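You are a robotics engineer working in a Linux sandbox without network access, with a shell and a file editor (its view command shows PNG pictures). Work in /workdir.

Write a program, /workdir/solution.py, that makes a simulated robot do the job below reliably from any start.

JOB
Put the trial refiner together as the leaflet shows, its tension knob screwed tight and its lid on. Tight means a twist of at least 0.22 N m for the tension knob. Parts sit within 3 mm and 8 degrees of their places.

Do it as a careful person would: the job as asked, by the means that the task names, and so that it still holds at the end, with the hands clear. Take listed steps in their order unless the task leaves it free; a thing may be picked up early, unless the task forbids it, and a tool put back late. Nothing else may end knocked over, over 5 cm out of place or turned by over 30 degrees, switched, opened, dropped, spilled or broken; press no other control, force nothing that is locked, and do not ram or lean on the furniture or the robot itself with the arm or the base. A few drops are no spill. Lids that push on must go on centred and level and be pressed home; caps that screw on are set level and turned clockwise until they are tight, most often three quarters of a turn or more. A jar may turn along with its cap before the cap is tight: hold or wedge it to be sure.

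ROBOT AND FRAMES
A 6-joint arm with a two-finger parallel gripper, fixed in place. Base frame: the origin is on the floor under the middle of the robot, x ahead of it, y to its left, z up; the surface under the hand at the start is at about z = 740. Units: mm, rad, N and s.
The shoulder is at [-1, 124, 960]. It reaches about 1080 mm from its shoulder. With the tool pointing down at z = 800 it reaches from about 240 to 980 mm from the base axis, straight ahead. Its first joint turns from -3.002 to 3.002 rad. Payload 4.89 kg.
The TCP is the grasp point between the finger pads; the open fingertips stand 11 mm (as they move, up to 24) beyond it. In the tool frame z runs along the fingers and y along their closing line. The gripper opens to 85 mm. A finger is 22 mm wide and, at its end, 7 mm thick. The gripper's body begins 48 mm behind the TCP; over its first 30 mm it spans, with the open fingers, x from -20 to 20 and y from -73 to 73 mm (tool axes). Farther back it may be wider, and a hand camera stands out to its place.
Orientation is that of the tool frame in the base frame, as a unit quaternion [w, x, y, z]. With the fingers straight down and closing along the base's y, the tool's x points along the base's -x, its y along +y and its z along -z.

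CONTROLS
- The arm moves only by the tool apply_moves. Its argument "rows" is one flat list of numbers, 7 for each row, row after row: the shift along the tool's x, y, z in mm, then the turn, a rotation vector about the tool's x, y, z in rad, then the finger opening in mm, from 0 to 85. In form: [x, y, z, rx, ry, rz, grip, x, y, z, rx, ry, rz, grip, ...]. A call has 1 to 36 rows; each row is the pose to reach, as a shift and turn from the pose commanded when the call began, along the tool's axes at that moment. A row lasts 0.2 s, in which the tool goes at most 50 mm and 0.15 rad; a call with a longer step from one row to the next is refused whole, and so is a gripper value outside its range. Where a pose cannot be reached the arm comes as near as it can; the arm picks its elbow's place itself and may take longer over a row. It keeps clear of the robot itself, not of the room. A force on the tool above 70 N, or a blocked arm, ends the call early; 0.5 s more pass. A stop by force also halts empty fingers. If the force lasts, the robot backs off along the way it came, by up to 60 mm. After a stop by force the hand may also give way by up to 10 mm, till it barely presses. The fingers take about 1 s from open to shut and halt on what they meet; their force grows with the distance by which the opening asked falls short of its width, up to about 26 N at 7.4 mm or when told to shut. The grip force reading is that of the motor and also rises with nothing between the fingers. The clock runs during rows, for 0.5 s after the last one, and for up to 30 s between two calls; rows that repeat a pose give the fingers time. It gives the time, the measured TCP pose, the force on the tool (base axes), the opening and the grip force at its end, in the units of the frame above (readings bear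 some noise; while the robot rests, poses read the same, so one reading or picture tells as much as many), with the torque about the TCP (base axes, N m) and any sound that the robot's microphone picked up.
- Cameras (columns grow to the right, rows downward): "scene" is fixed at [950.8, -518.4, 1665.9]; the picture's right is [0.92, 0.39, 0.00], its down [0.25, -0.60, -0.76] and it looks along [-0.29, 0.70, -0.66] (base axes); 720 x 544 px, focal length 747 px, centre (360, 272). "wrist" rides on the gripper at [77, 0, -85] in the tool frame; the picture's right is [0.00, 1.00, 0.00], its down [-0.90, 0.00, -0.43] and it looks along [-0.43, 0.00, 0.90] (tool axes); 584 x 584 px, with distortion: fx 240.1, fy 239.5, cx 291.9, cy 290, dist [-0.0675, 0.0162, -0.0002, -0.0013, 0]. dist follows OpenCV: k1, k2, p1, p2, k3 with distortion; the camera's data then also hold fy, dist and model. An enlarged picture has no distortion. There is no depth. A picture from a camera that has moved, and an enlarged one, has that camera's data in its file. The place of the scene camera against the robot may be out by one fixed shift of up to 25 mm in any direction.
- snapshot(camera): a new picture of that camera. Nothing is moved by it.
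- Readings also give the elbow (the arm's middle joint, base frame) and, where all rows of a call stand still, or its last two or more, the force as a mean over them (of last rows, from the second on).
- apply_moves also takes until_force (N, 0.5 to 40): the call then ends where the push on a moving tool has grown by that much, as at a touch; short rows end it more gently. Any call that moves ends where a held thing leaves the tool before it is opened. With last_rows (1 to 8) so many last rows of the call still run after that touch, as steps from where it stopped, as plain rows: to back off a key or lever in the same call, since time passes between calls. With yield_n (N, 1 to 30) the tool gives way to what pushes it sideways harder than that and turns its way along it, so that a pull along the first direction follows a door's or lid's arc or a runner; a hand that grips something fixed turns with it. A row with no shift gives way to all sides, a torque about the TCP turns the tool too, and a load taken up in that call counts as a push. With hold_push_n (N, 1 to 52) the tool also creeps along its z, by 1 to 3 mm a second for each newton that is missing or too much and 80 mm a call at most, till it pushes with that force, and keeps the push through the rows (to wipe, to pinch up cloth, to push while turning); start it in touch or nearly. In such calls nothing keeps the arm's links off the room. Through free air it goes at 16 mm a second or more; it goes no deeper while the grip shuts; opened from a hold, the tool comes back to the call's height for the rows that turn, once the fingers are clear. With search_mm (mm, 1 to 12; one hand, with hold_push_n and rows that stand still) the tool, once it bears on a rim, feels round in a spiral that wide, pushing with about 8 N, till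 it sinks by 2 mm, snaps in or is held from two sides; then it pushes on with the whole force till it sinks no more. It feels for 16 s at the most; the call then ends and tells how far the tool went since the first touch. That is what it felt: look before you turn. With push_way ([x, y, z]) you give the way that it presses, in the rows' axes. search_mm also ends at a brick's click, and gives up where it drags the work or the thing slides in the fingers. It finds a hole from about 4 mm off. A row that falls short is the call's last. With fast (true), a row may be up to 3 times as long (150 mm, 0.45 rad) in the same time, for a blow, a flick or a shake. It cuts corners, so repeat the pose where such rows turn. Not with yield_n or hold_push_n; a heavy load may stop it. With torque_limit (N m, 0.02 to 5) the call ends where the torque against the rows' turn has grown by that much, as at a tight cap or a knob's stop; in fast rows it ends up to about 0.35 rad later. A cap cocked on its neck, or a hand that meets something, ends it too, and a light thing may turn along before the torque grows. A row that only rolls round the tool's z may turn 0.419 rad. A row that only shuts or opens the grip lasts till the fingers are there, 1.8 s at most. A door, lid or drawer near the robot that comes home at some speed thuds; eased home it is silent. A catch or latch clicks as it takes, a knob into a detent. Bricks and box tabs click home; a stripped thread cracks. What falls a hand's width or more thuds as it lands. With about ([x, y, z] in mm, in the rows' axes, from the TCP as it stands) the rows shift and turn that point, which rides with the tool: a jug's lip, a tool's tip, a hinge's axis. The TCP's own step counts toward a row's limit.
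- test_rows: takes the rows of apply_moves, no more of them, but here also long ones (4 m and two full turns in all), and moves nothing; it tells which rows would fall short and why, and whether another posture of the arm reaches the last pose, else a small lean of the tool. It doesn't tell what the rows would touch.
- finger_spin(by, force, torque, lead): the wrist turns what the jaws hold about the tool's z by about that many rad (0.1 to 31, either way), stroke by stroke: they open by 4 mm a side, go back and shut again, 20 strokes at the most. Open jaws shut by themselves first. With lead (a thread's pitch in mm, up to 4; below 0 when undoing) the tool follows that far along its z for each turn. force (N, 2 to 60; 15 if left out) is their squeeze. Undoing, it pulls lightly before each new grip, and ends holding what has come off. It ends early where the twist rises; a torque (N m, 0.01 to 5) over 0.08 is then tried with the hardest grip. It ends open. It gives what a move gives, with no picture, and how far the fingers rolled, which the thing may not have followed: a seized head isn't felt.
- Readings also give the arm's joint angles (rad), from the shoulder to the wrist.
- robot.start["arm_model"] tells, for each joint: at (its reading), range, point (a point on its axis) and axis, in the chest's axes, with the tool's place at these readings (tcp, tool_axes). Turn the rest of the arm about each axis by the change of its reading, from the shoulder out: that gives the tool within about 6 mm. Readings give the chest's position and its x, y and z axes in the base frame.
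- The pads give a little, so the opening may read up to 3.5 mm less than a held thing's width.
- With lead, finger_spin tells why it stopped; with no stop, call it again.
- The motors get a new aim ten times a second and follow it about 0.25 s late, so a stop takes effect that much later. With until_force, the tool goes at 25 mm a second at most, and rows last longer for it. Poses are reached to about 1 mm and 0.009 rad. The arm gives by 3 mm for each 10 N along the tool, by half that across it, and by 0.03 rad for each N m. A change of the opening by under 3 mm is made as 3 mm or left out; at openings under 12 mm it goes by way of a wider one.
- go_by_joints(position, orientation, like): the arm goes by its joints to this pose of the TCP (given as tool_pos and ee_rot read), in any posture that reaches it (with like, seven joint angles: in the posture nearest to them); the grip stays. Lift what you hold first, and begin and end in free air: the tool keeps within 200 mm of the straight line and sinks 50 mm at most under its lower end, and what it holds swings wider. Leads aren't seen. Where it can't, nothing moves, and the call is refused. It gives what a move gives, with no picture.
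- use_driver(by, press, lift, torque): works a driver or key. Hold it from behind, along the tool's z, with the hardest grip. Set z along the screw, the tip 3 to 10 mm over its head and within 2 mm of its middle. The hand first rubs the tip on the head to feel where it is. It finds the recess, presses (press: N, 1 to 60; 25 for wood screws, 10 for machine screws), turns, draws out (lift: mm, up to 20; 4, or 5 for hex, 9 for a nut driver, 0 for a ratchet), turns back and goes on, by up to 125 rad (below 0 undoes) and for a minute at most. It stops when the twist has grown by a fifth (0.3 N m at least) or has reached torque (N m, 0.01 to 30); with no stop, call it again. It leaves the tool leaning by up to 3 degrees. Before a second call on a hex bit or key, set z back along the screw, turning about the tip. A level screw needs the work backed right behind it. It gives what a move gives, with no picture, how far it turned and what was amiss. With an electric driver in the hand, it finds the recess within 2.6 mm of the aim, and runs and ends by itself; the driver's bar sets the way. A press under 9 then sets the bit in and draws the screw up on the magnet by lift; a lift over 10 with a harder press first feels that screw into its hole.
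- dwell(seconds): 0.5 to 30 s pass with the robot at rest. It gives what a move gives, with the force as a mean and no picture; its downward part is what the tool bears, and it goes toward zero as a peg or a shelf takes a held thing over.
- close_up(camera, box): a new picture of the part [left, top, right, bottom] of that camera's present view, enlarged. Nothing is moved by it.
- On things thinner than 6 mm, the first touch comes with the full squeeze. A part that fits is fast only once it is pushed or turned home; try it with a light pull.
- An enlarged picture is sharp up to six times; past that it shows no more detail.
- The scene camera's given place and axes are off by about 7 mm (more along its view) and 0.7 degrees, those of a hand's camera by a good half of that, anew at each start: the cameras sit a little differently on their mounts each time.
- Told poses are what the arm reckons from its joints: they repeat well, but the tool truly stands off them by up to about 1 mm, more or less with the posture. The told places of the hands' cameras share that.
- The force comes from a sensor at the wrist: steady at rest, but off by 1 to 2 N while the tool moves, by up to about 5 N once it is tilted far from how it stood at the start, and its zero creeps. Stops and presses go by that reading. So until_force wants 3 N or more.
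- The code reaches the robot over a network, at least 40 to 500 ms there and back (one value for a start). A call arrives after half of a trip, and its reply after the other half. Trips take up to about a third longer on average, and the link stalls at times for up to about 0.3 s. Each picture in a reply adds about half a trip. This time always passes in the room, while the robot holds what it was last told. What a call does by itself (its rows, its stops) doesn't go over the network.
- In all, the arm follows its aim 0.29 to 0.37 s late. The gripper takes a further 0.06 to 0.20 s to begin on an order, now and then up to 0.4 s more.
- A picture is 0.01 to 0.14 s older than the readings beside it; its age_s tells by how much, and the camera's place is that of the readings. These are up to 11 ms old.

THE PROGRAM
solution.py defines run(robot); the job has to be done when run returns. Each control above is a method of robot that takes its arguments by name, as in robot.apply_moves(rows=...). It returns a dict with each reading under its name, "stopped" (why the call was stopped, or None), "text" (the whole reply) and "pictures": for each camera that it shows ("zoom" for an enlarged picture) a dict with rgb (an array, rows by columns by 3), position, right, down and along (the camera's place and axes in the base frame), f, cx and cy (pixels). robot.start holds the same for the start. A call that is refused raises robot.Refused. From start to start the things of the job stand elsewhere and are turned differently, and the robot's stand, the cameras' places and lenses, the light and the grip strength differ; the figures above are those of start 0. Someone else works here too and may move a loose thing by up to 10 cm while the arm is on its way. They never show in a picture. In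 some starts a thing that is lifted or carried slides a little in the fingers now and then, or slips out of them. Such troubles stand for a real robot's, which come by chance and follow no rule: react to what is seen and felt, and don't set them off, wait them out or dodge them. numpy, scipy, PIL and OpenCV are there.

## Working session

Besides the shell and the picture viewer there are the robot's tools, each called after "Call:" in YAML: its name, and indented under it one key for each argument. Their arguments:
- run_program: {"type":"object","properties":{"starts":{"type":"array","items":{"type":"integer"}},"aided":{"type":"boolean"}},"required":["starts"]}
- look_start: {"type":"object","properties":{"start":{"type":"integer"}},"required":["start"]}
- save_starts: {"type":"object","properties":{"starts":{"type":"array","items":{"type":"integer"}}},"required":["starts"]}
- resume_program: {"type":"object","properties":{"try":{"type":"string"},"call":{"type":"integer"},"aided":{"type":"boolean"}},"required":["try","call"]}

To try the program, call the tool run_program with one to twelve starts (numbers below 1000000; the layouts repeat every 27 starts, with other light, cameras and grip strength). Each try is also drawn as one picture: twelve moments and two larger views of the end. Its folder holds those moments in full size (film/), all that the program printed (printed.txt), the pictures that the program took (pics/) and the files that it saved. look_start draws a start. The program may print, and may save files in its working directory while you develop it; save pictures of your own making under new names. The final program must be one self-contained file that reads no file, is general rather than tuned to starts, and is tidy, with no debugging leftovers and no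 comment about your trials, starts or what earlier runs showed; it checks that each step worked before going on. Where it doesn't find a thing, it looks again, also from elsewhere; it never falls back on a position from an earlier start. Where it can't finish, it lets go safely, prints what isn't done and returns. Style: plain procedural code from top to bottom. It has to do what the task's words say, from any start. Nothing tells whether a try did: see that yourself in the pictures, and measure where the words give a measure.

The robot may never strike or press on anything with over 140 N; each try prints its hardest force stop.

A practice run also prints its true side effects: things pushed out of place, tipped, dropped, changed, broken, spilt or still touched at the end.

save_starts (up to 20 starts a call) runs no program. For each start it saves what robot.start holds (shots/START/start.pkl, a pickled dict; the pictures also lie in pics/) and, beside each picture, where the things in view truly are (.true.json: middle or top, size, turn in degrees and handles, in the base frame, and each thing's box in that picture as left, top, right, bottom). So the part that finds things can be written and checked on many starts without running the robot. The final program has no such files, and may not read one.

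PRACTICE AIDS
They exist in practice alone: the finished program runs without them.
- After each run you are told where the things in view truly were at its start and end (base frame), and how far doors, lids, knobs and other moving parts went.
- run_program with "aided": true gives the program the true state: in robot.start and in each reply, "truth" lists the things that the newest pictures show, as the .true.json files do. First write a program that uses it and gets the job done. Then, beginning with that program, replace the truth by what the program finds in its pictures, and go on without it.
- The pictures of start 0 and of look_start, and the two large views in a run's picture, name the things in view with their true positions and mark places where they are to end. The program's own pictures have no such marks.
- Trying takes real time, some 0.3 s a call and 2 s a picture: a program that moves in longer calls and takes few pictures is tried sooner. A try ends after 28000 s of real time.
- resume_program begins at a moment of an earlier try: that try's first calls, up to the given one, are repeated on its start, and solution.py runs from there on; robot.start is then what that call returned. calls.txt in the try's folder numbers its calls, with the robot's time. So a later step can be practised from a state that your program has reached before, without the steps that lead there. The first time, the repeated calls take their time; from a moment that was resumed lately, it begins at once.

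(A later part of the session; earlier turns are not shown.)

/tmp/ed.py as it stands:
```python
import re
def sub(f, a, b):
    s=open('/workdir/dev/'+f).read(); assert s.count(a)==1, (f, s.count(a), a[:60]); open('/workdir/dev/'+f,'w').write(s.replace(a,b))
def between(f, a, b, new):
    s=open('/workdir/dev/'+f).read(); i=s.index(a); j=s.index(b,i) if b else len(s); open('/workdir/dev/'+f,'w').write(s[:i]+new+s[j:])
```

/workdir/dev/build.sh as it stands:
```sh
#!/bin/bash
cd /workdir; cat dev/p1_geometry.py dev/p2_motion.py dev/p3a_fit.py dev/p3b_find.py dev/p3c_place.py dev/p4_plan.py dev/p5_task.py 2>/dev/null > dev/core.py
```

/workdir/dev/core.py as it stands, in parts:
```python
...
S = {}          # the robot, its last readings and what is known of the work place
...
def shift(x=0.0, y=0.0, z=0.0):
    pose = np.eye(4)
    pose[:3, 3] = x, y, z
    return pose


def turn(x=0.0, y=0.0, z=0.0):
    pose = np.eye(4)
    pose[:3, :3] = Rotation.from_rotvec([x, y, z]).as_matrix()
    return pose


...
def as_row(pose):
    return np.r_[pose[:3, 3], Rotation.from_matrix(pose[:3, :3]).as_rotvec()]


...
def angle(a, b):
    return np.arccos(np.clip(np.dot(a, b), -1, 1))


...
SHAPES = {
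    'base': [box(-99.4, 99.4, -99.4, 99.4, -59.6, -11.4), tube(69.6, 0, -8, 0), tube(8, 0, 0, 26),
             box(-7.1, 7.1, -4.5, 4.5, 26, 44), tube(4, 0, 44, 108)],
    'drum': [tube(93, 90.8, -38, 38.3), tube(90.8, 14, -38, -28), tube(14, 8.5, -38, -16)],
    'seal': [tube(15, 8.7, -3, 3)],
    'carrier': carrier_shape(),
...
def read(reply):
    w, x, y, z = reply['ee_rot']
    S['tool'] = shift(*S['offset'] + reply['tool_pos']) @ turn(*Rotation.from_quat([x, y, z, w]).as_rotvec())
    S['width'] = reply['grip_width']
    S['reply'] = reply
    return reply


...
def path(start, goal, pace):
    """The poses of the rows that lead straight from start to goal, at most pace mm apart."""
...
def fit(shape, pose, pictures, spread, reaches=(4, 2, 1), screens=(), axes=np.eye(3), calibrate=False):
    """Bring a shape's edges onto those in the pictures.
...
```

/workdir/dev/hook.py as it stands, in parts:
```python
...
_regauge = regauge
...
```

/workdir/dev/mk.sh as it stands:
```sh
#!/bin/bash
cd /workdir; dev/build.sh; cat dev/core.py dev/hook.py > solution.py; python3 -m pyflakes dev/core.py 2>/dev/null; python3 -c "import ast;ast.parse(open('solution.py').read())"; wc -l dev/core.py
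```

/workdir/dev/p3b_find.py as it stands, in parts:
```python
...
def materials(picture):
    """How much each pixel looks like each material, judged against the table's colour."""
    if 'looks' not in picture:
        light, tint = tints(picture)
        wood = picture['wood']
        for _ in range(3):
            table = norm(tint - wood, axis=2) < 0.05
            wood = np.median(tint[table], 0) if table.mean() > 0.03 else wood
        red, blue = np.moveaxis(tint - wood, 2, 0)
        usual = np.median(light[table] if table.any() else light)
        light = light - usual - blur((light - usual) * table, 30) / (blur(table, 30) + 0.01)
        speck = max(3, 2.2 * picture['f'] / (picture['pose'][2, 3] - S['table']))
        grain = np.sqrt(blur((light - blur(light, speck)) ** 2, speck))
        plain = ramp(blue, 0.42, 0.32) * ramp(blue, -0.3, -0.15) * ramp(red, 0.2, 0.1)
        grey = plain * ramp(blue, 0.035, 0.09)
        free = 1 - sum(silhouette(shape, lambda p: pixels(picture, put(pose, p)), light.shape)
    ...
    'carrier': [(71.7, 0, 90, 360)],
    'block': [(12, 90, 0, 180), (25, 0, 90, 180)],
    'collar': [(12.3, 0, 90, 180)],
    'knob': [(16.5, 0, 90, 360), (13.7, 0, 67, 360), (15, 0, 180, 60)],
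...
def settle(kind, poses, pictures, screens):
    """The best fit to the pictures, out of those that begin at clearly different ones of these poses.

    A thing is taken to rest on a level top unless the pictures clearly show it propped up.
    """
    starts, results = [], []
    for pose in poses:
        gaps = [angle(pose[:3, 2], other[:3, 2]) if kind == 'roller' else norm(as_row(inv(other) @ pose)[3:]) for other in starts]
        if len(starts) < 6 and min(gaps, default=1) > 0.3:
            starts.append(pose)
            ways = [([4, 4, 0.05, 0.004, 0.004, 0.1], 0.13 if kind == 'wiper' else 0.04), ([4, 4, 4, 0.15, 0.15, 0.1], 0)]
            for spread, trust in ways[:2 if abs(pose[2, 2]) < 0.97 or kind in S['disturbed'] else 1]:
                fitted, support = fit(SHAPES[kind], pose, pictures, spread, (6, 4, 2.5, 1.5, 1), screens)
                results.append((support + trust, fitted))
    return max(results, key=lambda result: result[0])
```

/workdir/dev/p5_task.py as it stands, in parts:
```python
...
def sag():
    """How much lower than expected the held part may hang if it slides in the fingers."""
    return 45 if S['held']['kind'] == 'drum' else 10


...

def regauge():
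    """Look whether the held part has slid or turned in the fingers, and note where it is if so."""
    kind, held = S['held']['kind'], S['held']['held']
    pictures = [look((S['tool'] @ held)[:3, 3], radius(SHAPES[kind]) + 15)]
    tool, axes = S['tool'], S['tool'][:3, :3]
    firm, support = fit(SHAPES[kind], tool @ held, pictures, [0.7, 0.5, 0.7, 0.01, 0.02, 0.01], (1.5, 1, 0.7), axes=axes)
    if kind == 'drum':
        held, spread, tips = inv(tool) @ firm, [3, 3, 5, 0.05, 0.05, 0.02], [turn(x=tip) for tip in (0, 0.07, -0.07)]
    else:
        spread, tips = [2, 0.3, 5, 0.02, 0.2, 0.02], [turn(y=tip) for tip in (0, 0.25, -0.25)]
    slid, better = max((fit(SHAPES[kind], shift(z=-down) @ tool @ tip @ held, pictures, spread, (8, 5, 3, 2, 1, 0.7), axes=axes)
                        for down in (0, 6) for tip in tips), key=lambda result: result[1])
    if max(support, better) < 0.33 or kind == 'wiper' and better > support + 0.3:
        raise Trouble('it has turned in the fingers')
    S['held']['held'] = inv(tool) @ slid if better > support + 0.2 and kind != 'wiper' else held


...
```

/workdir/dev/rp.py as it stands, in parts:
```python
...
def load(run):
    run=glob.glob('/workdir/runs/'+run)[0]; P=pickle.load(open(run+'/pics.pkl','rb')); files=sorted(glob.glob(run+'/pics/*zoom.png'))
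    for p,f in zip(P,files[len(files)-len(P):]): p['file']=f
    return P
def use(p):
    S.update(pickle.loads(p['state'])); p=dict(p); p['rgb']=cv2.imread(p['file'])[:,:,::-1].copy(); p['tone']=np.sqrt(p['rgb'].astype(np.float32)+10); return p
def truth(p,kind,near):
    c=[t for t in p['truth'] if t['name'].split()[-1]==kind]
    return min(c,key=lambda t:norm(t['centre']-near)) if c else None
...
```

View /tmp/m.png

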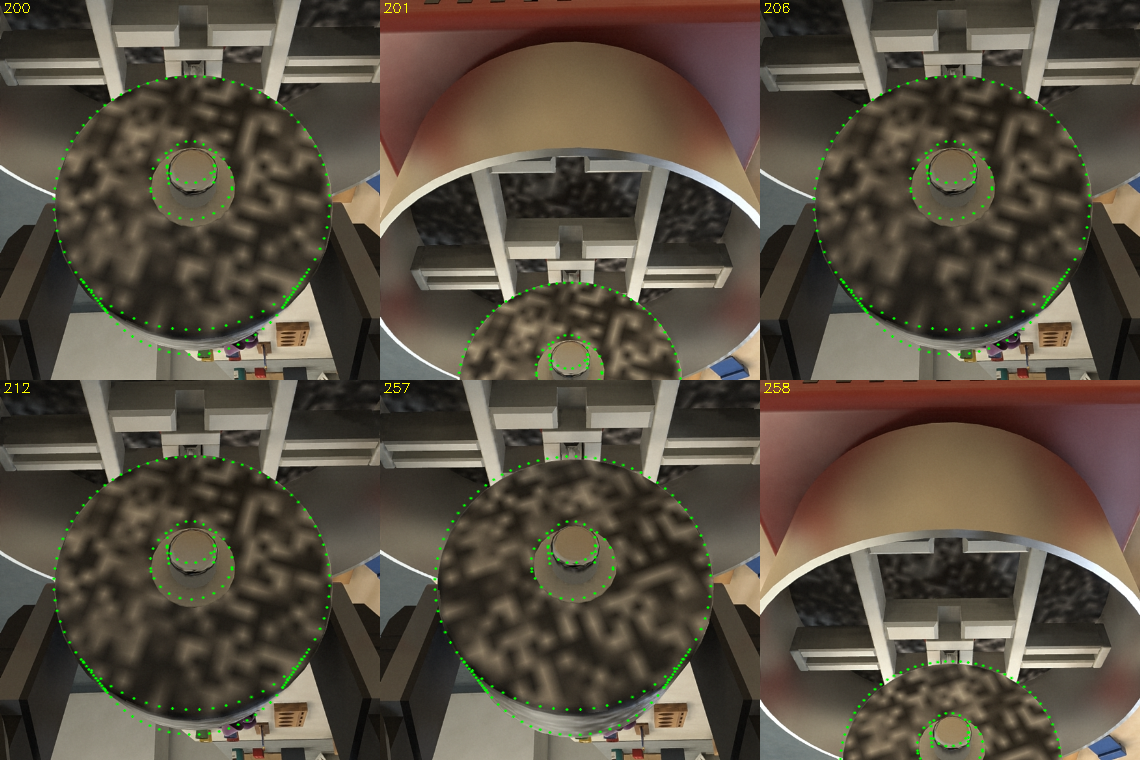

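```bash
cd /workdir/dev; cat > t31.py <<'E'
from rp import *
import core,os
for run in sorted(glob.glob('/workdir/runs/'+sys.argv[1])):
  P=load(os.path.basename(run))
  for p in P:
    if p['label']!='regauge': continue
    st=pickle.loads(p['state'])
    if st['held']['kind'] not in sys.argv[2].split(','): continue
    p=use(p); kind,held=S['held']['kind'],S['held']['held']; tool=S['tool']; axes=tool[:3,:3]; pictures=[p]
    firm, support = fit(SHAPES[kind], tool @ held, pictures, [0.7, 0.5, 0.7, 0.01, 0.02, 0.01], (1.5, 1, 0.7), axes=axes)
    spread, tips = [2, 0.3, 5, 0.02, 0.2, 0.02], [turn(y=tip) for tip in (0, 0.25, -0.25)]
    slid, better = max((fit(SHAPES[kind], shift(z=-down) @ tool @ tip @ held, pictures, spread, (8, 5, 3, 2, 1, 0.7), axes=axes) for down in (0, 6) for tip in tips), key=lambda result: result[1])
    d=inv(tool)@slid; t=truth(p,kind,slid[:3,3])
    print(run[-3:],p['n'],kind,'%.2f %.2f'%(support,better),(d-held)[:3,3],np.degrees(as_row(d@inv(held))[3:]),'err0',(tool@held)[:3,3]-t['centre'],'err1',slid[:3,3]-t['centre'],flush=True)
E
timeout 550 python3 t31.py '037*' roller
```

```text
181 200 roller 0.90 0.96 [ 0.07  0.24 -0.3 ] [0.13 4.03 0.34] err0 [0.26 0.21 0.52] err1 [0.33 0.52 0.75]
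181 206 roller 0.90 0.95 [ 0.08  0.25 -0.3 ] [0.14 4.01 0.35] err0 [0.29 0.5  0.27] err1 [0.37 0.83 0.49]
181 212 roller 0.89 0.96 [ 0.1   0.25 -0.35] [0.13 4.26 0.31] err0 [0.39 0.27 0.05] err1 [0.44 0.63 0.31]
181 257 roller 0.93 0.92 [-0.73  0.4  -0.54] [0.28 0.24 0.45] err0 [ 0.41  0.55 -0.72] err1 [0.95 0.49 0.11]
181 283 roller 0.87 0.90 [-0.53  0.13  0.01] [-0.03  0.64  0.18] err0 [ 0.2   1.36 -0.96] err1 [-0.22  1.72 -0.97]
183 136 roller 0.76 0.87 [-0.37  0.33  2.76] [-0.08  0.38  0.25] err0 [-0.6  -0.47  0.89] err1 [-0.1  -0.51 -1.87]
183 179 roller 0.84 0.93 [-0.52  0.39  1.2 ] [0.11 0.71 0.56] err0 [-0.58 -0.13 -0.18] err1 [ 0.27 -0.43 -1.21]
186 137 roller 0.88 0.88 [-0.72  0.06 -0.63] [ 0.02  0.59 -0.49] err0 [-0.42  0.8   0.36] err1 [-0.96  1.27  0.99]
186 161 roller 0.89 0.91 [-0.83  0.01 -0.07] [ 0.    0.72 -0.35] err0 [0.08 0.23 0.3 ] err1 [ 0.68 -0.35  0.37]
188 135 roller 0.77 0.78 [-0.42  0.01 -0.61] [0.01 0.48 0.11] err0 [ 0.17  0.3  -0.13] err1 [0.46 0.   0.48]
188 160 roller 0.78 0.83 [-0.11 -0.05 -0.96] [-0.05  0.59  0.63] err0 [-0.02  0.   -0.19] err1 [ 0.01 -0.11  0.77]
190 135 roller 0.85 0.84 [-1.1  -0.07  0.6 ] [0.   1.38 0.01] err0 [-0.03  0.71  0.82] err1 [ 0.71 -0.11  0.23]
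190 159 roller 0.75 0.84 [-1.03 -0.18  2.41] [-0.02  0.58  0.13] err0 [-0.1   0.27  3.06] err1 [ 0.52 -0.59  0.66]
192 136 roller 0.80 0.89 [-1.33  0.01  1.47] [-0.01  1.42 -0.27] err0 [0.53 1.18 0.73] err1 [ 1.47  2.11 -0.74]
192 162 roller 0.80 0.84 [-1.07  0.09  0.36] [-0.03  0.72  0.08] err0 [ 1.09  0.96 -0.24] err1 [ 0.4   0.13 -0.59]
195 138 roller 0.87 0.87 [0.12 0.   0.01] [0.   0.77 0.24] err0 [ 2.05 -1.18 -2.89] err1 [ 1.96 -1.09 -2.9 ]
195 164 roller 0.85 0.88 [-0.47 -0.05  0.52] [-0.02  1.19  0.02] err0 [ 1.35 -0.34 -1.88] err1 [ 1.66 -0.71 -2.4 ]
198 137 roller 0.85 0.91 [ 0.02  0.07 -0.82] [-0.03  0.49 -0.06] err0 [ 0.96 -0.9   0.27] err1 [ 0.99 -0.83  1.09]
198 165 roller 0.87 0.87 [-0.55  0.07 -0.99] [ 0.    0.31 -0.61] err0 [ 0.62 -1.01 -1.62] err1 [ 1.09 -1.3  -0.63]
201 137 roller 0.90 0.90 [-0.52  0.28 -0.31] [-0.04 -0.16 -0.08] err0 [-0.18 -1.76 -0.2 ] err1 [ 0.3  -1.94  0.24]
201 163 roller 0.89 0.91 [-0.95  0.23  0.2 ] [0.   0.56 0.44] err0 [-0.55 -0.83 -0.02] err1 [ 0.19 -1.47 -0.23]
204 137 roller 0.89 0.92 [-0.64 -0.14 -0.4 ] [-0.02  0.23  0.79] err0 [-0.22 -1.86 -1.17] err1 [ 0.11 -2.43 -0.77]
204 163 roller 0.95 0.92 [-1.13 -0.21 -0.5 ] [-0.01  0.68  0.05] err0 [-0.23 -0.83 -1.42] err1 [ 0.38 -1.81 -0.93]
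207 150 roller 0.88 0.86 [-0.23  0.1   0.35] [0.   1.29 0.19] err0 [0.5  1.01 0.98] err1 [0.41 1.25 0.63]
207 174 roller 0.89 0.88 [-0.33  0.05 -0.37] [0.   0.56 0.18] err0 [ 0.63 -0.76  0.26] err1 [ 0.67 -1.09  0.63]
212 149 roller 0.75 0.87 [-0.39 -0.08  2.7 ] [-0.03  1.31  0.13] err0 [ 1.11 -1.61  3.18] err1 [ 1.28 -1.97  0.48]
212 174 roller 0.80 0.85 [-1.15  0.03  1.53] [-0.01  1.13  0.35] err0 [ 0.37 -0.35  1.87] err1 [ 1.07 -1.26  0.35]
```

```bash
cd /workdir; p(){ echo "== $1"; awk -v a=$2 -v b=$3 '$1>=a && $1<=b' runs/037_start$1/log.txt | cut -c1-170; }; p 195 0 175; grep -c "in hand" runs/037*/log.txt | tr '\n' ' '
```

```text
== 195
  22   37    stop apply_moves stopped in row 12: guard [545.2, 484.6, 833.6] [-0.1, -0.6, -0.2] 0.0
  23   43   pushed 21.9 {} [-1.1, -1.2, 4.1]
  24   45 felt -2.4 mount [ -0.    3.8 -13. ]
  24   45 base err [  0.7   0.1 -21.6] dyaw 0 tilt 0/0 mount [ -0.1   3.  -11.1] [ 0.3  0.4 -0.2]
  43   79 survey leaflet(816,746) board(778,367) lid(438,732) drum(241,596) carrier(620,271) wiper(698,595) wiper(885,147) seal(191,814) collar(704,135) roller(767,177) r
  47  104 drum measured 0.72 err [ 0.8 -0.3 -2.6] dyaw 0 tilt 0/0 moved 2
  47  104   plan seats=1 cost 0.0 lean 0
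  53  119   picked 4.1
  58  128   in hand [0.3 0.6 0.5] [-0.8 -0.   0. ] err [ 2.1  1.1 -2.5] dyaw -0 tilt 1/1
  61  139    stop apply_moves stopped in row 12: guard [442.0, 523.2, 858.2] [0.3, -1.1, -5.1] 4.1
  61  142   lowered to 0.7
  68  157   seen drum 0.72 [-0.4  0.6  0.1] [ 0.1 -0.   0. ] | seat err [ 1.7  0.1 -2.6] dyaw 0 tilt 0/0
  72  166 seal measured 0.71 err [ 1.7 -0.6 -2.6] dyaw 0 tilt 0/0 moved 0
  72  166   plan seats=1 cost 0.0 lean 0
  77  178   picked 29.2
  82  188   in hand [0. 0. 0.] [0. 0. 0.] err [ 1.2  0.6 -2.9] dyaw -0 tilt 0/0
  84  198   lowered to 13.7
  91  212   seen seal 0.99 [-0.1 -0.5  1.6] [0.4 0.1 0. ] | seat err [ 0.7  0.1 -2.6] dyaw 0 tilt 0/0
  95  220 carrier measured 0.82 err [ 0.3 -0.2 -2.6] dyaw 0 tilt 0/0 moved 1
  95  220   plan seats=1 cost 1.2 lean 0
 100  231   picked 24.1
 105  239   in hand [0. 0. 0.] [0. 0. 0.] err [ 2.1 -0.4 -2.6] dyaw -0 tilt 0/0
 108  251    stop apply_moves stopped in row 1: guard [508.7, 460.4, 873.1] [-0.4, -0.3, 0.3] 24.1
 108  253   lowered to 0.2
 114  267   pushed 69.8 {} [-3.1, -2.7, 17.5]
 115  269   pressed carrier
 122  282   seen carrier 0.86 [ 0.1  0.5 -0.1] [-0.   0.   0.2] | seat err [ 0.7  0.1 -2.6] dyaw -1 tilt 0/0
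 126  294 roller measured 0.72 err [ 0.3 -0.4 -2.6] dyaw 1 tilt 90/0 moved 0
 126  294   plan seats=1 cost 2.8 lean 0
 132  312   picked 59.8
 138  324   in hand [0. 0. 0.] [0. 0. 0.] err [ 2.  -1.2 -2.9] dyaw 0 tilt 90/1
 139  324   follow 0.1 err [ 1.   0.2 -2.6] dyaw -0 tilt 0/0
 141  333   lowered to 10.1
 149  349   seen roller 0.76 [0.7 0.9 1.9] [-0.8 -1.2 -0.1] | seat err [ 0.4 -0.9 -2.6] dyaw -0 tilt 90/6
 153  358 roller measured 0.65 err [ 0.9  0.5 -1.9] dyaw -1 tilt 90/0 moved 1
 153  358   plan seats=1 cost 2.2 lean 0
 159  376   picked 59.8
 164  385   in hand [0. 0. 0.] [0. 0. 0.] err [ 1.4 -0.3 -1.9] dyaw -0 tilt 90/0
 165  385   follow -0.6 err [ 1.3 -0.5 -2.6] dyaw -0 tilt 0/0
 167  394   lowered to 9.3
 175  410   seen roller 0.79 [-0.   1.6  1.1] [-0.9 -1.2 -0.1] | seat err [ 0.6 -1.8 -2.6] dyaw -1 tilt 90/8
runs/037_start181/log.txt:15 runs/037_start183/log.txt:12 runs/037_start186/log.txt:12 runs/037_start188/log.txt:12 runs/037_start190/log.txt:12 runs/037_start192/log.txt:12 runs/037_start195/log.txt:12 runs/037_start198/log.txt:12 runs/037_start201/log.txt:12 runs/037_start204/log.txt:12 runs/037_start207/log.txt:12 runs/037_start212/log.txt:12 
```

```bash
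cd /workdir; python3 - <<'E'
exec(open('/tmp/ed.py').read())
sub('p3b_find.py',"""    'block': [(12, 90, 0, 180), (25, 0, 90, 180)],
""","""    'roller': [(25.7, 0, 0, 1)],
    'block': [(12, 90, 0, 180), (25, 0, 90, 180)],
""")
sub('p3b_find.py',"len(starts) < 6","len(starts) < 8")
sub('p5_task.py','''def regauge():
    """Look whether the held part has slid or turned in the fingers, and note where it is if so."""
''','''def regauge(margin):
    """Look whether the held part has slid or turned in the fingers, and note its new place if that fits better by margin."""
''')
sub('p5_task.py',"better > support + 0.2 and kind","better > support + margin and kind")
sub('p5_task.py',"""    for _ in range(3):
        hover = entry + 6 + sag()
""","""    for margin in (0.2, 0.02, 0.02):
        hover = entry + 6 + sag()
""")
sub('p5_task.py',"        regauge()\n","        regauge(margin)\n")
sub('hook.py',"def regauge():\n    before = S['held']['held']; _regauge();","def regauge(m):\n    before = S['held']['held']; _regauge(m);")
E
dev/build.sh; (timeout 280 python3 dev/t27.py '03[67]*' > /tmp/a.txt 2>&1 & timeout 560 python3 dev/t27.py '033*' > /tmp/b.txt 2>&1; wait); cat /tmp/a.txt; grep roller /tmp/b.txt; grep -vc roller /tmp/b.txt; awk '{print}' /tmp/b.txt | grep -v roller | cut -c1-120 | head -70
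```

```text
start175 209 roller was 0.73 [0.2 0.5 1. ] 21/71 now 0.73 [0.22 0.53 1.  ] 21 9s
start175 219 roller was 0.46 [ 3.  -2.8 -1. ] 19/72 now 0.66 [-0.49 -0.54  0.11] 21 7s
start175 278 roller was 0.80 [-1.1  0.2  0.9] 19/104 now 0.80 [-0.81 -0.01 -0.03] 19 10s
start181 112 carrier was 0.85 [ 0.3  1.  -0.6] 0/0 now 0.85 [ 0.3   0.97 -0.64] 0 6s
start181 144 carrier was 0.84 [ 0.5  0.7 -0.6] 0/0 now 0.84 [ 0.46  0.65 -0.64] 0 5s
start181 189 roller was 0.73 [ 0.3  0.4 -0.8] 5/90 now 0.74 [ 0.24  0.86 -0.51] 3 7s
start181 272 roller was 0.63 [ 0.   0.5 -0.6] 90/0 now 0.63 [ 0.02  0.49 -0.64] 90 5s
start181 402 block was 0.74 [-0.3  1.4  0.9] 3/0 now 0.74 [-0.27  1.42  0.88] 3 2s
start181 483 knob was 0.91 [ 0.6 -0.4 -2. ] 2/0 now 0.91 [ 0.62 -0.4  -2.01] 2 4s
start181 518 knob was 0.94 [-0.1 -0.1 -0.8] 3/0 now 0.94 [-0.08 -0.06 -0.77] 3 4s
start183 167 roller was 0.76 [-0.2  0.2 -0.5] 20/71 now 0.76 [-0.23  0.22 -0.48] 20 6s
start183 379 knob was 0.89 [-1.1 -0.6 -1.6] 2/0 now 0.89 [-1.11 -0.57 -1.6 ] 2 3s
start183 462 lid was 0.68 [-1.4  0.1 -1.7] 0/0 now 0.68 [-1.35  0.09 -1.68] 0 1s
start186 215 wiper was 0.74 [-0.9  0.9  0.5] 81/81 now 0.74 [-0.87  0.93  0.48] 81 2s
start186 242 wiper was 0.85 [-0.3  0.3  0.5] 81/81 now 0.85 [-0.31  0.29  0.48] 81 2s
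start195 310 collar was 0.92 [ 0.3 -0.2 -1.1] 1/0 now 0.92 [ 0.32 -0.16 -1.1 ] 1 1s
start201 261 block was 0.87 [-1.1 -1.5  0.5] 1/0 now 0.87 [-1.09 -1.49  0.51] 1 2s
start207 139 roller was 0.61 [0.9 0.6 0.9] 89/119 now 0.61 [0.94 0.6  0.88] 89 6s
start207 164 roller was 0.64 [ 0.7 -0.  -0. ] 90/0 now 0.64 [ 0.66 -0.03 -0.05] 90 5s
start207 306 spring was 0.51 [0.3 2.  1. ] 90/90 now 0.51 [0.28 1.97 0.95] 90 2s
start212 106 carrier was 0.79 [ 0.4 -0.7 -0.3] 0/0 now 0.79 [ 0.4  -0.69 -0.3 ] 0 7s
start212 397 lid was 0.43 [ 0.7 -0.7 -0.3] 0/0 now 0.43 [ 0.67 -0.72 -0.32] 0 0s
start167 154 roller was 0.70 [ 0.4 -0.6  0. ] 90/1 now 0.70 [ 0.4  -0.58  0.03] 90 7s
start167 180 roller was 0.66 [ 0.2 -0.3  0. ] 90/0 now 0.66 [ 0.23 -0.33  0.03] 90 4s
start170 178 roller was 0.69 [-0.7 -1.4  0.4] 19/106 now 0.68 [-0.75 -1.43  0.44] 19 5s
start170 209 roller was 0.62 [-0.1 -0.7 -0.4] 90/0 now 0.62 [-0.06 -0.73 -0.36] 90 4s
start170 233 roller was 0.76 [-0.3 -0.9  0.3] 1/90 now 0.78 [-0.26 -0.88  0.45] 1 7s
start170 252 roller was 0.58 [-0.8 -0.9 -0.4] 90/68 now 0.58 [-0.8  -0.92 -0.36] 90 4s
start174 206 roller was 0.72 [ 0.8 -0.6 -0.9] 90/12 now 0.72 [ 0.83 -0.64 -0.85] 90 7s
start174 232 roller was 0.60 [-0.1 -0.5 -0.8] 90/0 now 0.60 [-0.13 -0.53 -0.85] 90 7s
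start175 145 roller was 0.70 [ 0.3 -0.7  0. ] 20/72 now 0.70 [ 0.27 -0.68  0.03] 20 11s
start175 170 roller was 0.63 [-0.2 -0.6 -0.2] 91/7 now 0.63 [-0.24 -0.64 -0.18] 91 6s
start175 196 roller was 0.70 [0.1 0.4 0.3] 21/71 now 0.70 [0.05 0.42 0.33] 20 8s
46
start163 187 wiper was 0.77 [ 1.3 -0.3 -0.4] 90/90 now 0.77 [ 1.31 -0.25 -0.38] 90 3s
start163 222 wiper was 0.71 [1.8 1.2 1.8] 81/81 now 0.71 [1.81 1.15 1.79] 81 2s
start163 242 wiper was 0.72 [1.6 0.7 1.3] 81/81 now 0.72 [1.59 0.69 1.28] 81 3s
start163 273 wiper was 0.72 [ 1.6  1.  -0.4] 81/81 now 0.72 [ 1.65  0.96 -0.37] 81 3s
start163 303 wiper was 0.69 [0.8 0.1 0.9] 77/81 now 0.69 [0.84 0.12 0.91] 77 2s
start163 346 block was 0.66 [ 1.5 -0.2 -0.5] 0/0 now 0.88 [1.89 0.01 1.37] 2 2s
start163 404 collar was 0.84 [ 1.1  0.3 -0.6] 0/0 now 0.92 [1.36 0.16 0.69] 1 1s
start163 446 knob was 0.93 [ 1.6  0.8 -0.1] 0/0 now 0.93 [ 1.55  0.82 -0.07] 0 5s
start163 527 lid was 0.46 [ 1.1  0.7 -0.6] 0/0 now 0.46 [ 1.06  0.74 -0.56] 0 1s
start164 95 seal was 0.71 [ 1.3 -1.5 -0.1] 0/0 now 0.93 [ 0.38 -1.11  2.33] 1 1s
start164 221 wiper was 0.68 [-0.  -1.4  0.1] 81/81 now 0.68 [-0.01 -1.42  0.09] 81 2s
start164 248 wiper was 0.78 [-0.2 -2.   0.1] 81/81 now 0.78 [-0.19 -1.98  0.09] 81 3s
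start164 266 wiper was 0.76 [-0.4 -1.8  0.1] 81/81 now 0.76 [-0.45 -1.78  0.09] 81 3s
start164 309 block was 0.57 [-0.6 -0.8 -0.1] 0/180 now 0.72 [ 0.4 -1.3  2.4] 3 4s
start164 380 spring was 0.59 [ 0.2  0.1 -0.1] 0/0 now 0.63 [-0.2  -0.13  2.84] 1 1s
start164 436 knob was 0.91 [-0.  -0.4 -0.1] 0/0 now 0.91 [ 0.23 -0.26  0.86] 1 3s
start164 470 knob was 0.96 [ 0.5 -0.9 -0.1] 0/0 now 0.96 [ 0.51 -0.9  -0.11] 0 3s
start167 82 seal was 0.81 [ 0.5 -0.5  0. ] 0/0 now 0.93 [ 0.18 -0.43  1.21] 0 1s
start167 255 wiper was 0.82 [ 0.3 -0.3  1.3] 93/93 now 0.82 [ 0.28 -0.35  1.3 ] 93 3s
start167 292 block was 0.87 [ 0.7 -0.2  0. ] 0/0 now 0.93 [0.7  0.01 0.66] 1 4s
start167 338 spring was 0.70 [0.4 0.3 0. ] 0/0 now 0.70 [0.37 0.32 0.03] 0 1s
start167 376 collar was 0.98 [ 1.  -0.4  0. ] 0/0 now 0.98 [ 1.03 -0.41  0.04] 0 1s
start167 452 knob was 0.93 [ 0.8 -0.7  0. ] 0/0 now 0.93 [ 0.76 -0.66  0.03] 0 3s
start169 191 wiper was 0.83 [-1.1 -0.2 -1. ] 81/81 now 0.83 [-1.05 -0.21 -0.98] 81 2s
start169 227 wiper was 0.81 [-0.8  0.1 -0.5] 81/81 now 0.81 [-0.85  0.08 -0.52] 81 2s
start169 252 wiper was 0.85 [-0.3  0.5 -0.5] 81/81 now 0.85 [-0.29  0.5  -0.52] 81 2s
start169 293 block was 0.76 [-0.5  0.6 -0.7] 0/0 now 0.98 [-0.51  0.75  0.86] 1 1s
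start169 329 spring was 0.70 [-1.2  0.5 -0.7] 0/0 now 0.70 [-1.19  0.5  -0.72] 0 1s
start170 66 drum was 0.62 [-0.8 -1.  -0.4] 0/0 now 0.62 [-0.83 -1.03 -0.36] 0 1s
start170 102 seal was 0.80 [-0.9 -1.1 -0.3] 0/0 now 0.91 [-0.62 -0.9   0.93] 2 1s
start170 325 wiper was 0.56 [-0.5 -0.3  0.6] 67/68 now 0.56 [-0.55 -0.29  0.58] 67 2s
start170 364 wiper was 0.57 [-0.5 -1.  -0.2] 66/68 now 0.57 [-0.49 -1.04 -0.2 ] 66 2s
start170 401 block was 0.72 [ 0.2 -1.  -0.3] 0/0 now 0.89 [ 0.15 -0.74  1.62] 2 2s
start170 445 spring was 0.70 [ 0.3 -1.  -0.4] 0/0 now 0.70 [ 0.29 -1.03 -0.36] 0 1s
start170 483 collar was 0.69 [-0.9 -0.7 -0.4] 0/0 now 0.87 [-0.66 -1.15  1.1 ] 2 1s
start170 524 knob was 0.91 [-0.7 -1.1  0.1] 0/0 now 0.91 [-0.71 -1.15  0.14] 0 4s
start171 115 carrier was 0.84 [-0.4 -0.3 -0.4] 0/0 now 0.84 [-0.42 -0.35 -0.42] 0 4s
start171 313 block was 0.71 [-0.  -0.7 -0.4] 0/180 now 0.91 [-0.02 -0.48  0.91] 1 1s
start171 372 collar was 0.78 [-0.5 -1.  -0.4] 0/0 now 0.90 [-0.52 -0.65  0.87] 1 1s
start171 407 knob was 0.96 [ 1.1 -0.5 -0.4] 0/0 now 0.96 [ 1.09 -0.54 -0.45] 0 4s
start171 441 knob was 0.90 [ 0.4 -0.1 -0.4] 0/0 now 0.90 [ 0.37 -0.09 -0.44] 0 3s
start171 460 knob was 0.59 [-0.6  0.7  2.5] 67/67 now 0.59 [-0.57  0.69  2.54] 67 3s
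start171 478 knob was 0.92 [ 0.4  0.1 -0.4] 0/0 now 0.95 [ 0.43 -0.19 -0.13] 2 4s
start171 564 lid was 0.57 [ 0.3 -1.  -0.4] 0/0 now 0.57 [ 0.34 -0.99 -0.44] 0 0s
start174 63 drum was 0.59 [ 1.  -0.1 -0.8] 0/0 now 0.59 [ 0.98 -0.08 -0.84] 0 1s
start174 158 carrier was 0.35 [ 0.7 -1.4 -5.8] 0/177 now 0.56 [ 0.91 -0.54 -0.43] 176 7s
```

```bash
cd /workdir; python3 - <<'E'
exec(open('/tmp/ed.py').read())
between('p3b_find.py',"    starts, results = [], []\n",None,"""    starts, results, reaches = [], [], (6, 4, 2.5, 1.5, 1)
    for pose in poses:
        gaps = [angle(pose[:3, 2], other[:3, 2]) if kind == 'roller' else norm(as_row(inv(other) @ pose)[3:]) for other in starts]
        if len(starts) == 8 or min(gaps, default=1) < 0.3:
            continue
        starts.append(pose)
        level, support = fit(SHAPES[kind], pose, pictures, [4, 4, 0.05, 0.004, 0.004, 0.1], reaches, screens)
        results.append((support + (0.13 if kind == 'wiper' else 0.04), level))
        tilted = abs(pose[2, 2]) < 0.97
        if tilted or kind in S['disturbed']:
            free, support = fit(SHAPES[kind], pose, pictures, [4, 4, 4, 0.15, 0.15, 0.1], reaches, screens)
            propped = tilted or abs((free - level)[2, 3]) > 3.5 or angle(free[:3, 2], level[:3, 2]) > 0.1
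            results.append((support, free if propped else level))
    return max(results, key=lambda result: result[0])
""")
E
dev/build.sh; (timeout 280 python3 dev/t27.py '03[67]*' > /tmp/a2.txt 2>&1 & timeout 560 python3 dev/t27.py '033*' > /tmp/b2.txt 2>&1; wait); cat /tmp/a.txt /tmp/b.txt | sed 's/ [0-9]*s$//' > /tmp/o1; cat /tmp/a2.txt /tmp/b2.txt | sed 's/ [0-9]*s$//' > /tmp/o2; diff /tmp/o1 /tmp/o2 | grep '^>' | cut -c1-110
```

```text
> start181 189 roller was 0.73 [ 0.3  0.4 -0.8] 5/90 now 0.74 [ 0.26  0.81 -0.93] 0
> start181 402 block was 0.74 [-0.3  1.4  0.9] 3/0 now 0.74 [-0.19  0.91 -0.62] 0
> start181 483 knob was 0.91 [ 0.6 -0.4 -2. ] 2/0 now 0.91 [ 0.11 -0.13 -0.65] 0
> start181 518 knob was 0.94 [-0.1 -0.1 -0.8] 3/0 now 0.94 [-0.04  0.48 -0.64] 0
> start183 379 knob was 0.89 [-1.1 -0.6 -1.6] 2/0 now 0.89 [-0.82 -0.18 -1.68] 0
> start195 310 collar was 0.92 [ 0.3 -0.2 -1.1] 1/0 now 0.92 [ 0.17 -0.68 -2.58] 0
> start201 261 block was 0.87 [-1.1 -1.5  0.5] 1/0 now 0.87 [-1.02 -1.8  -0.19] 0
> start163 346 block was 0.66 [ 1.5 -0.2 -0.5] 0/0 now 0.88 [ 1.49 -0.18 -0.55] 0
> start163 404 collar was 0.84 [ 1.1  0.3 -0.6] 0/0 now 0.92 [ 1.08  0.28 -0.55] 0
> start164 95 seal was 0.71 [ 1.3 -1.5 -0.1] 0/0 now 0.93 [ 1.26 -1.55 -0.11] 0
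> start164 309 block was 0.57 [-0.6 -0.8 -0.1] 0/180 now 0.72 [-0.57 -0.78 -0.12] 0
> start164 380 spring was 0.59 [ 0.2  0.1 -0.1] 0/0 now 0.63 [ 0.18  0.09 -0.11] 0
> start164 436 knob was 0.91 [-0.  -0.4 -0.1] 0/0 now 0.91 [ 0.03 -0.34 -0.1 ] 0
> start167 82 seal was 0.81 [ 0.5 -0.5  0. ] 0/0 now 0.93 [ 0.45 -0.55  0.04] 0
> start167 292 block was 0.87 [ 0.7 -0.2  0. ] 0/0 now 0.93 [ 0.69 -0.23  0.03] 0
> start169 293 block was 0.76 [-0.5  0.6 -0.7] 0/0 now 0.98 [-0.49  0.58 -0.7 ] 0
> start170 102 seal was 0.80 [-0.9 -1.1 -0.3] 0/0 now 0.91 [-0.92 -1.12 -0.35] 0
> start170 401 block was 0.72 [ 0.2 -1.  -0.3] 0/0 now 0.89 [ 0.24 -0.99 -0.35] 0
> start170 483 collar was 0.69 [-0.9 -0.7 -0.4] 0/0 now 0.87 [-0.9  -0.74 -0.36] 0
> start171 313 block was 0.71 [-0.  -0.7 -0.4] 0/180 now 0.91 [-0.04 -0.74 -0.43] 0
> start171 372 collar was 0.78 [-0.5 -1.  -0.4] 0/0 now 0.90 [-0.48 -1.02 -0.43] 0
> start171 478 knob was 0.92 [ 0.4  0.1 -0.4] 0/0 now 0.95 [ 0.38  0.11 -0.44] 0
```

```bash
cd /workdir; dev/mk.sh; cat dev/hook_drop.py >> solution.py; cp dev/core.py dev/core_v7.py
```

```text
1424 dev/core.py
```

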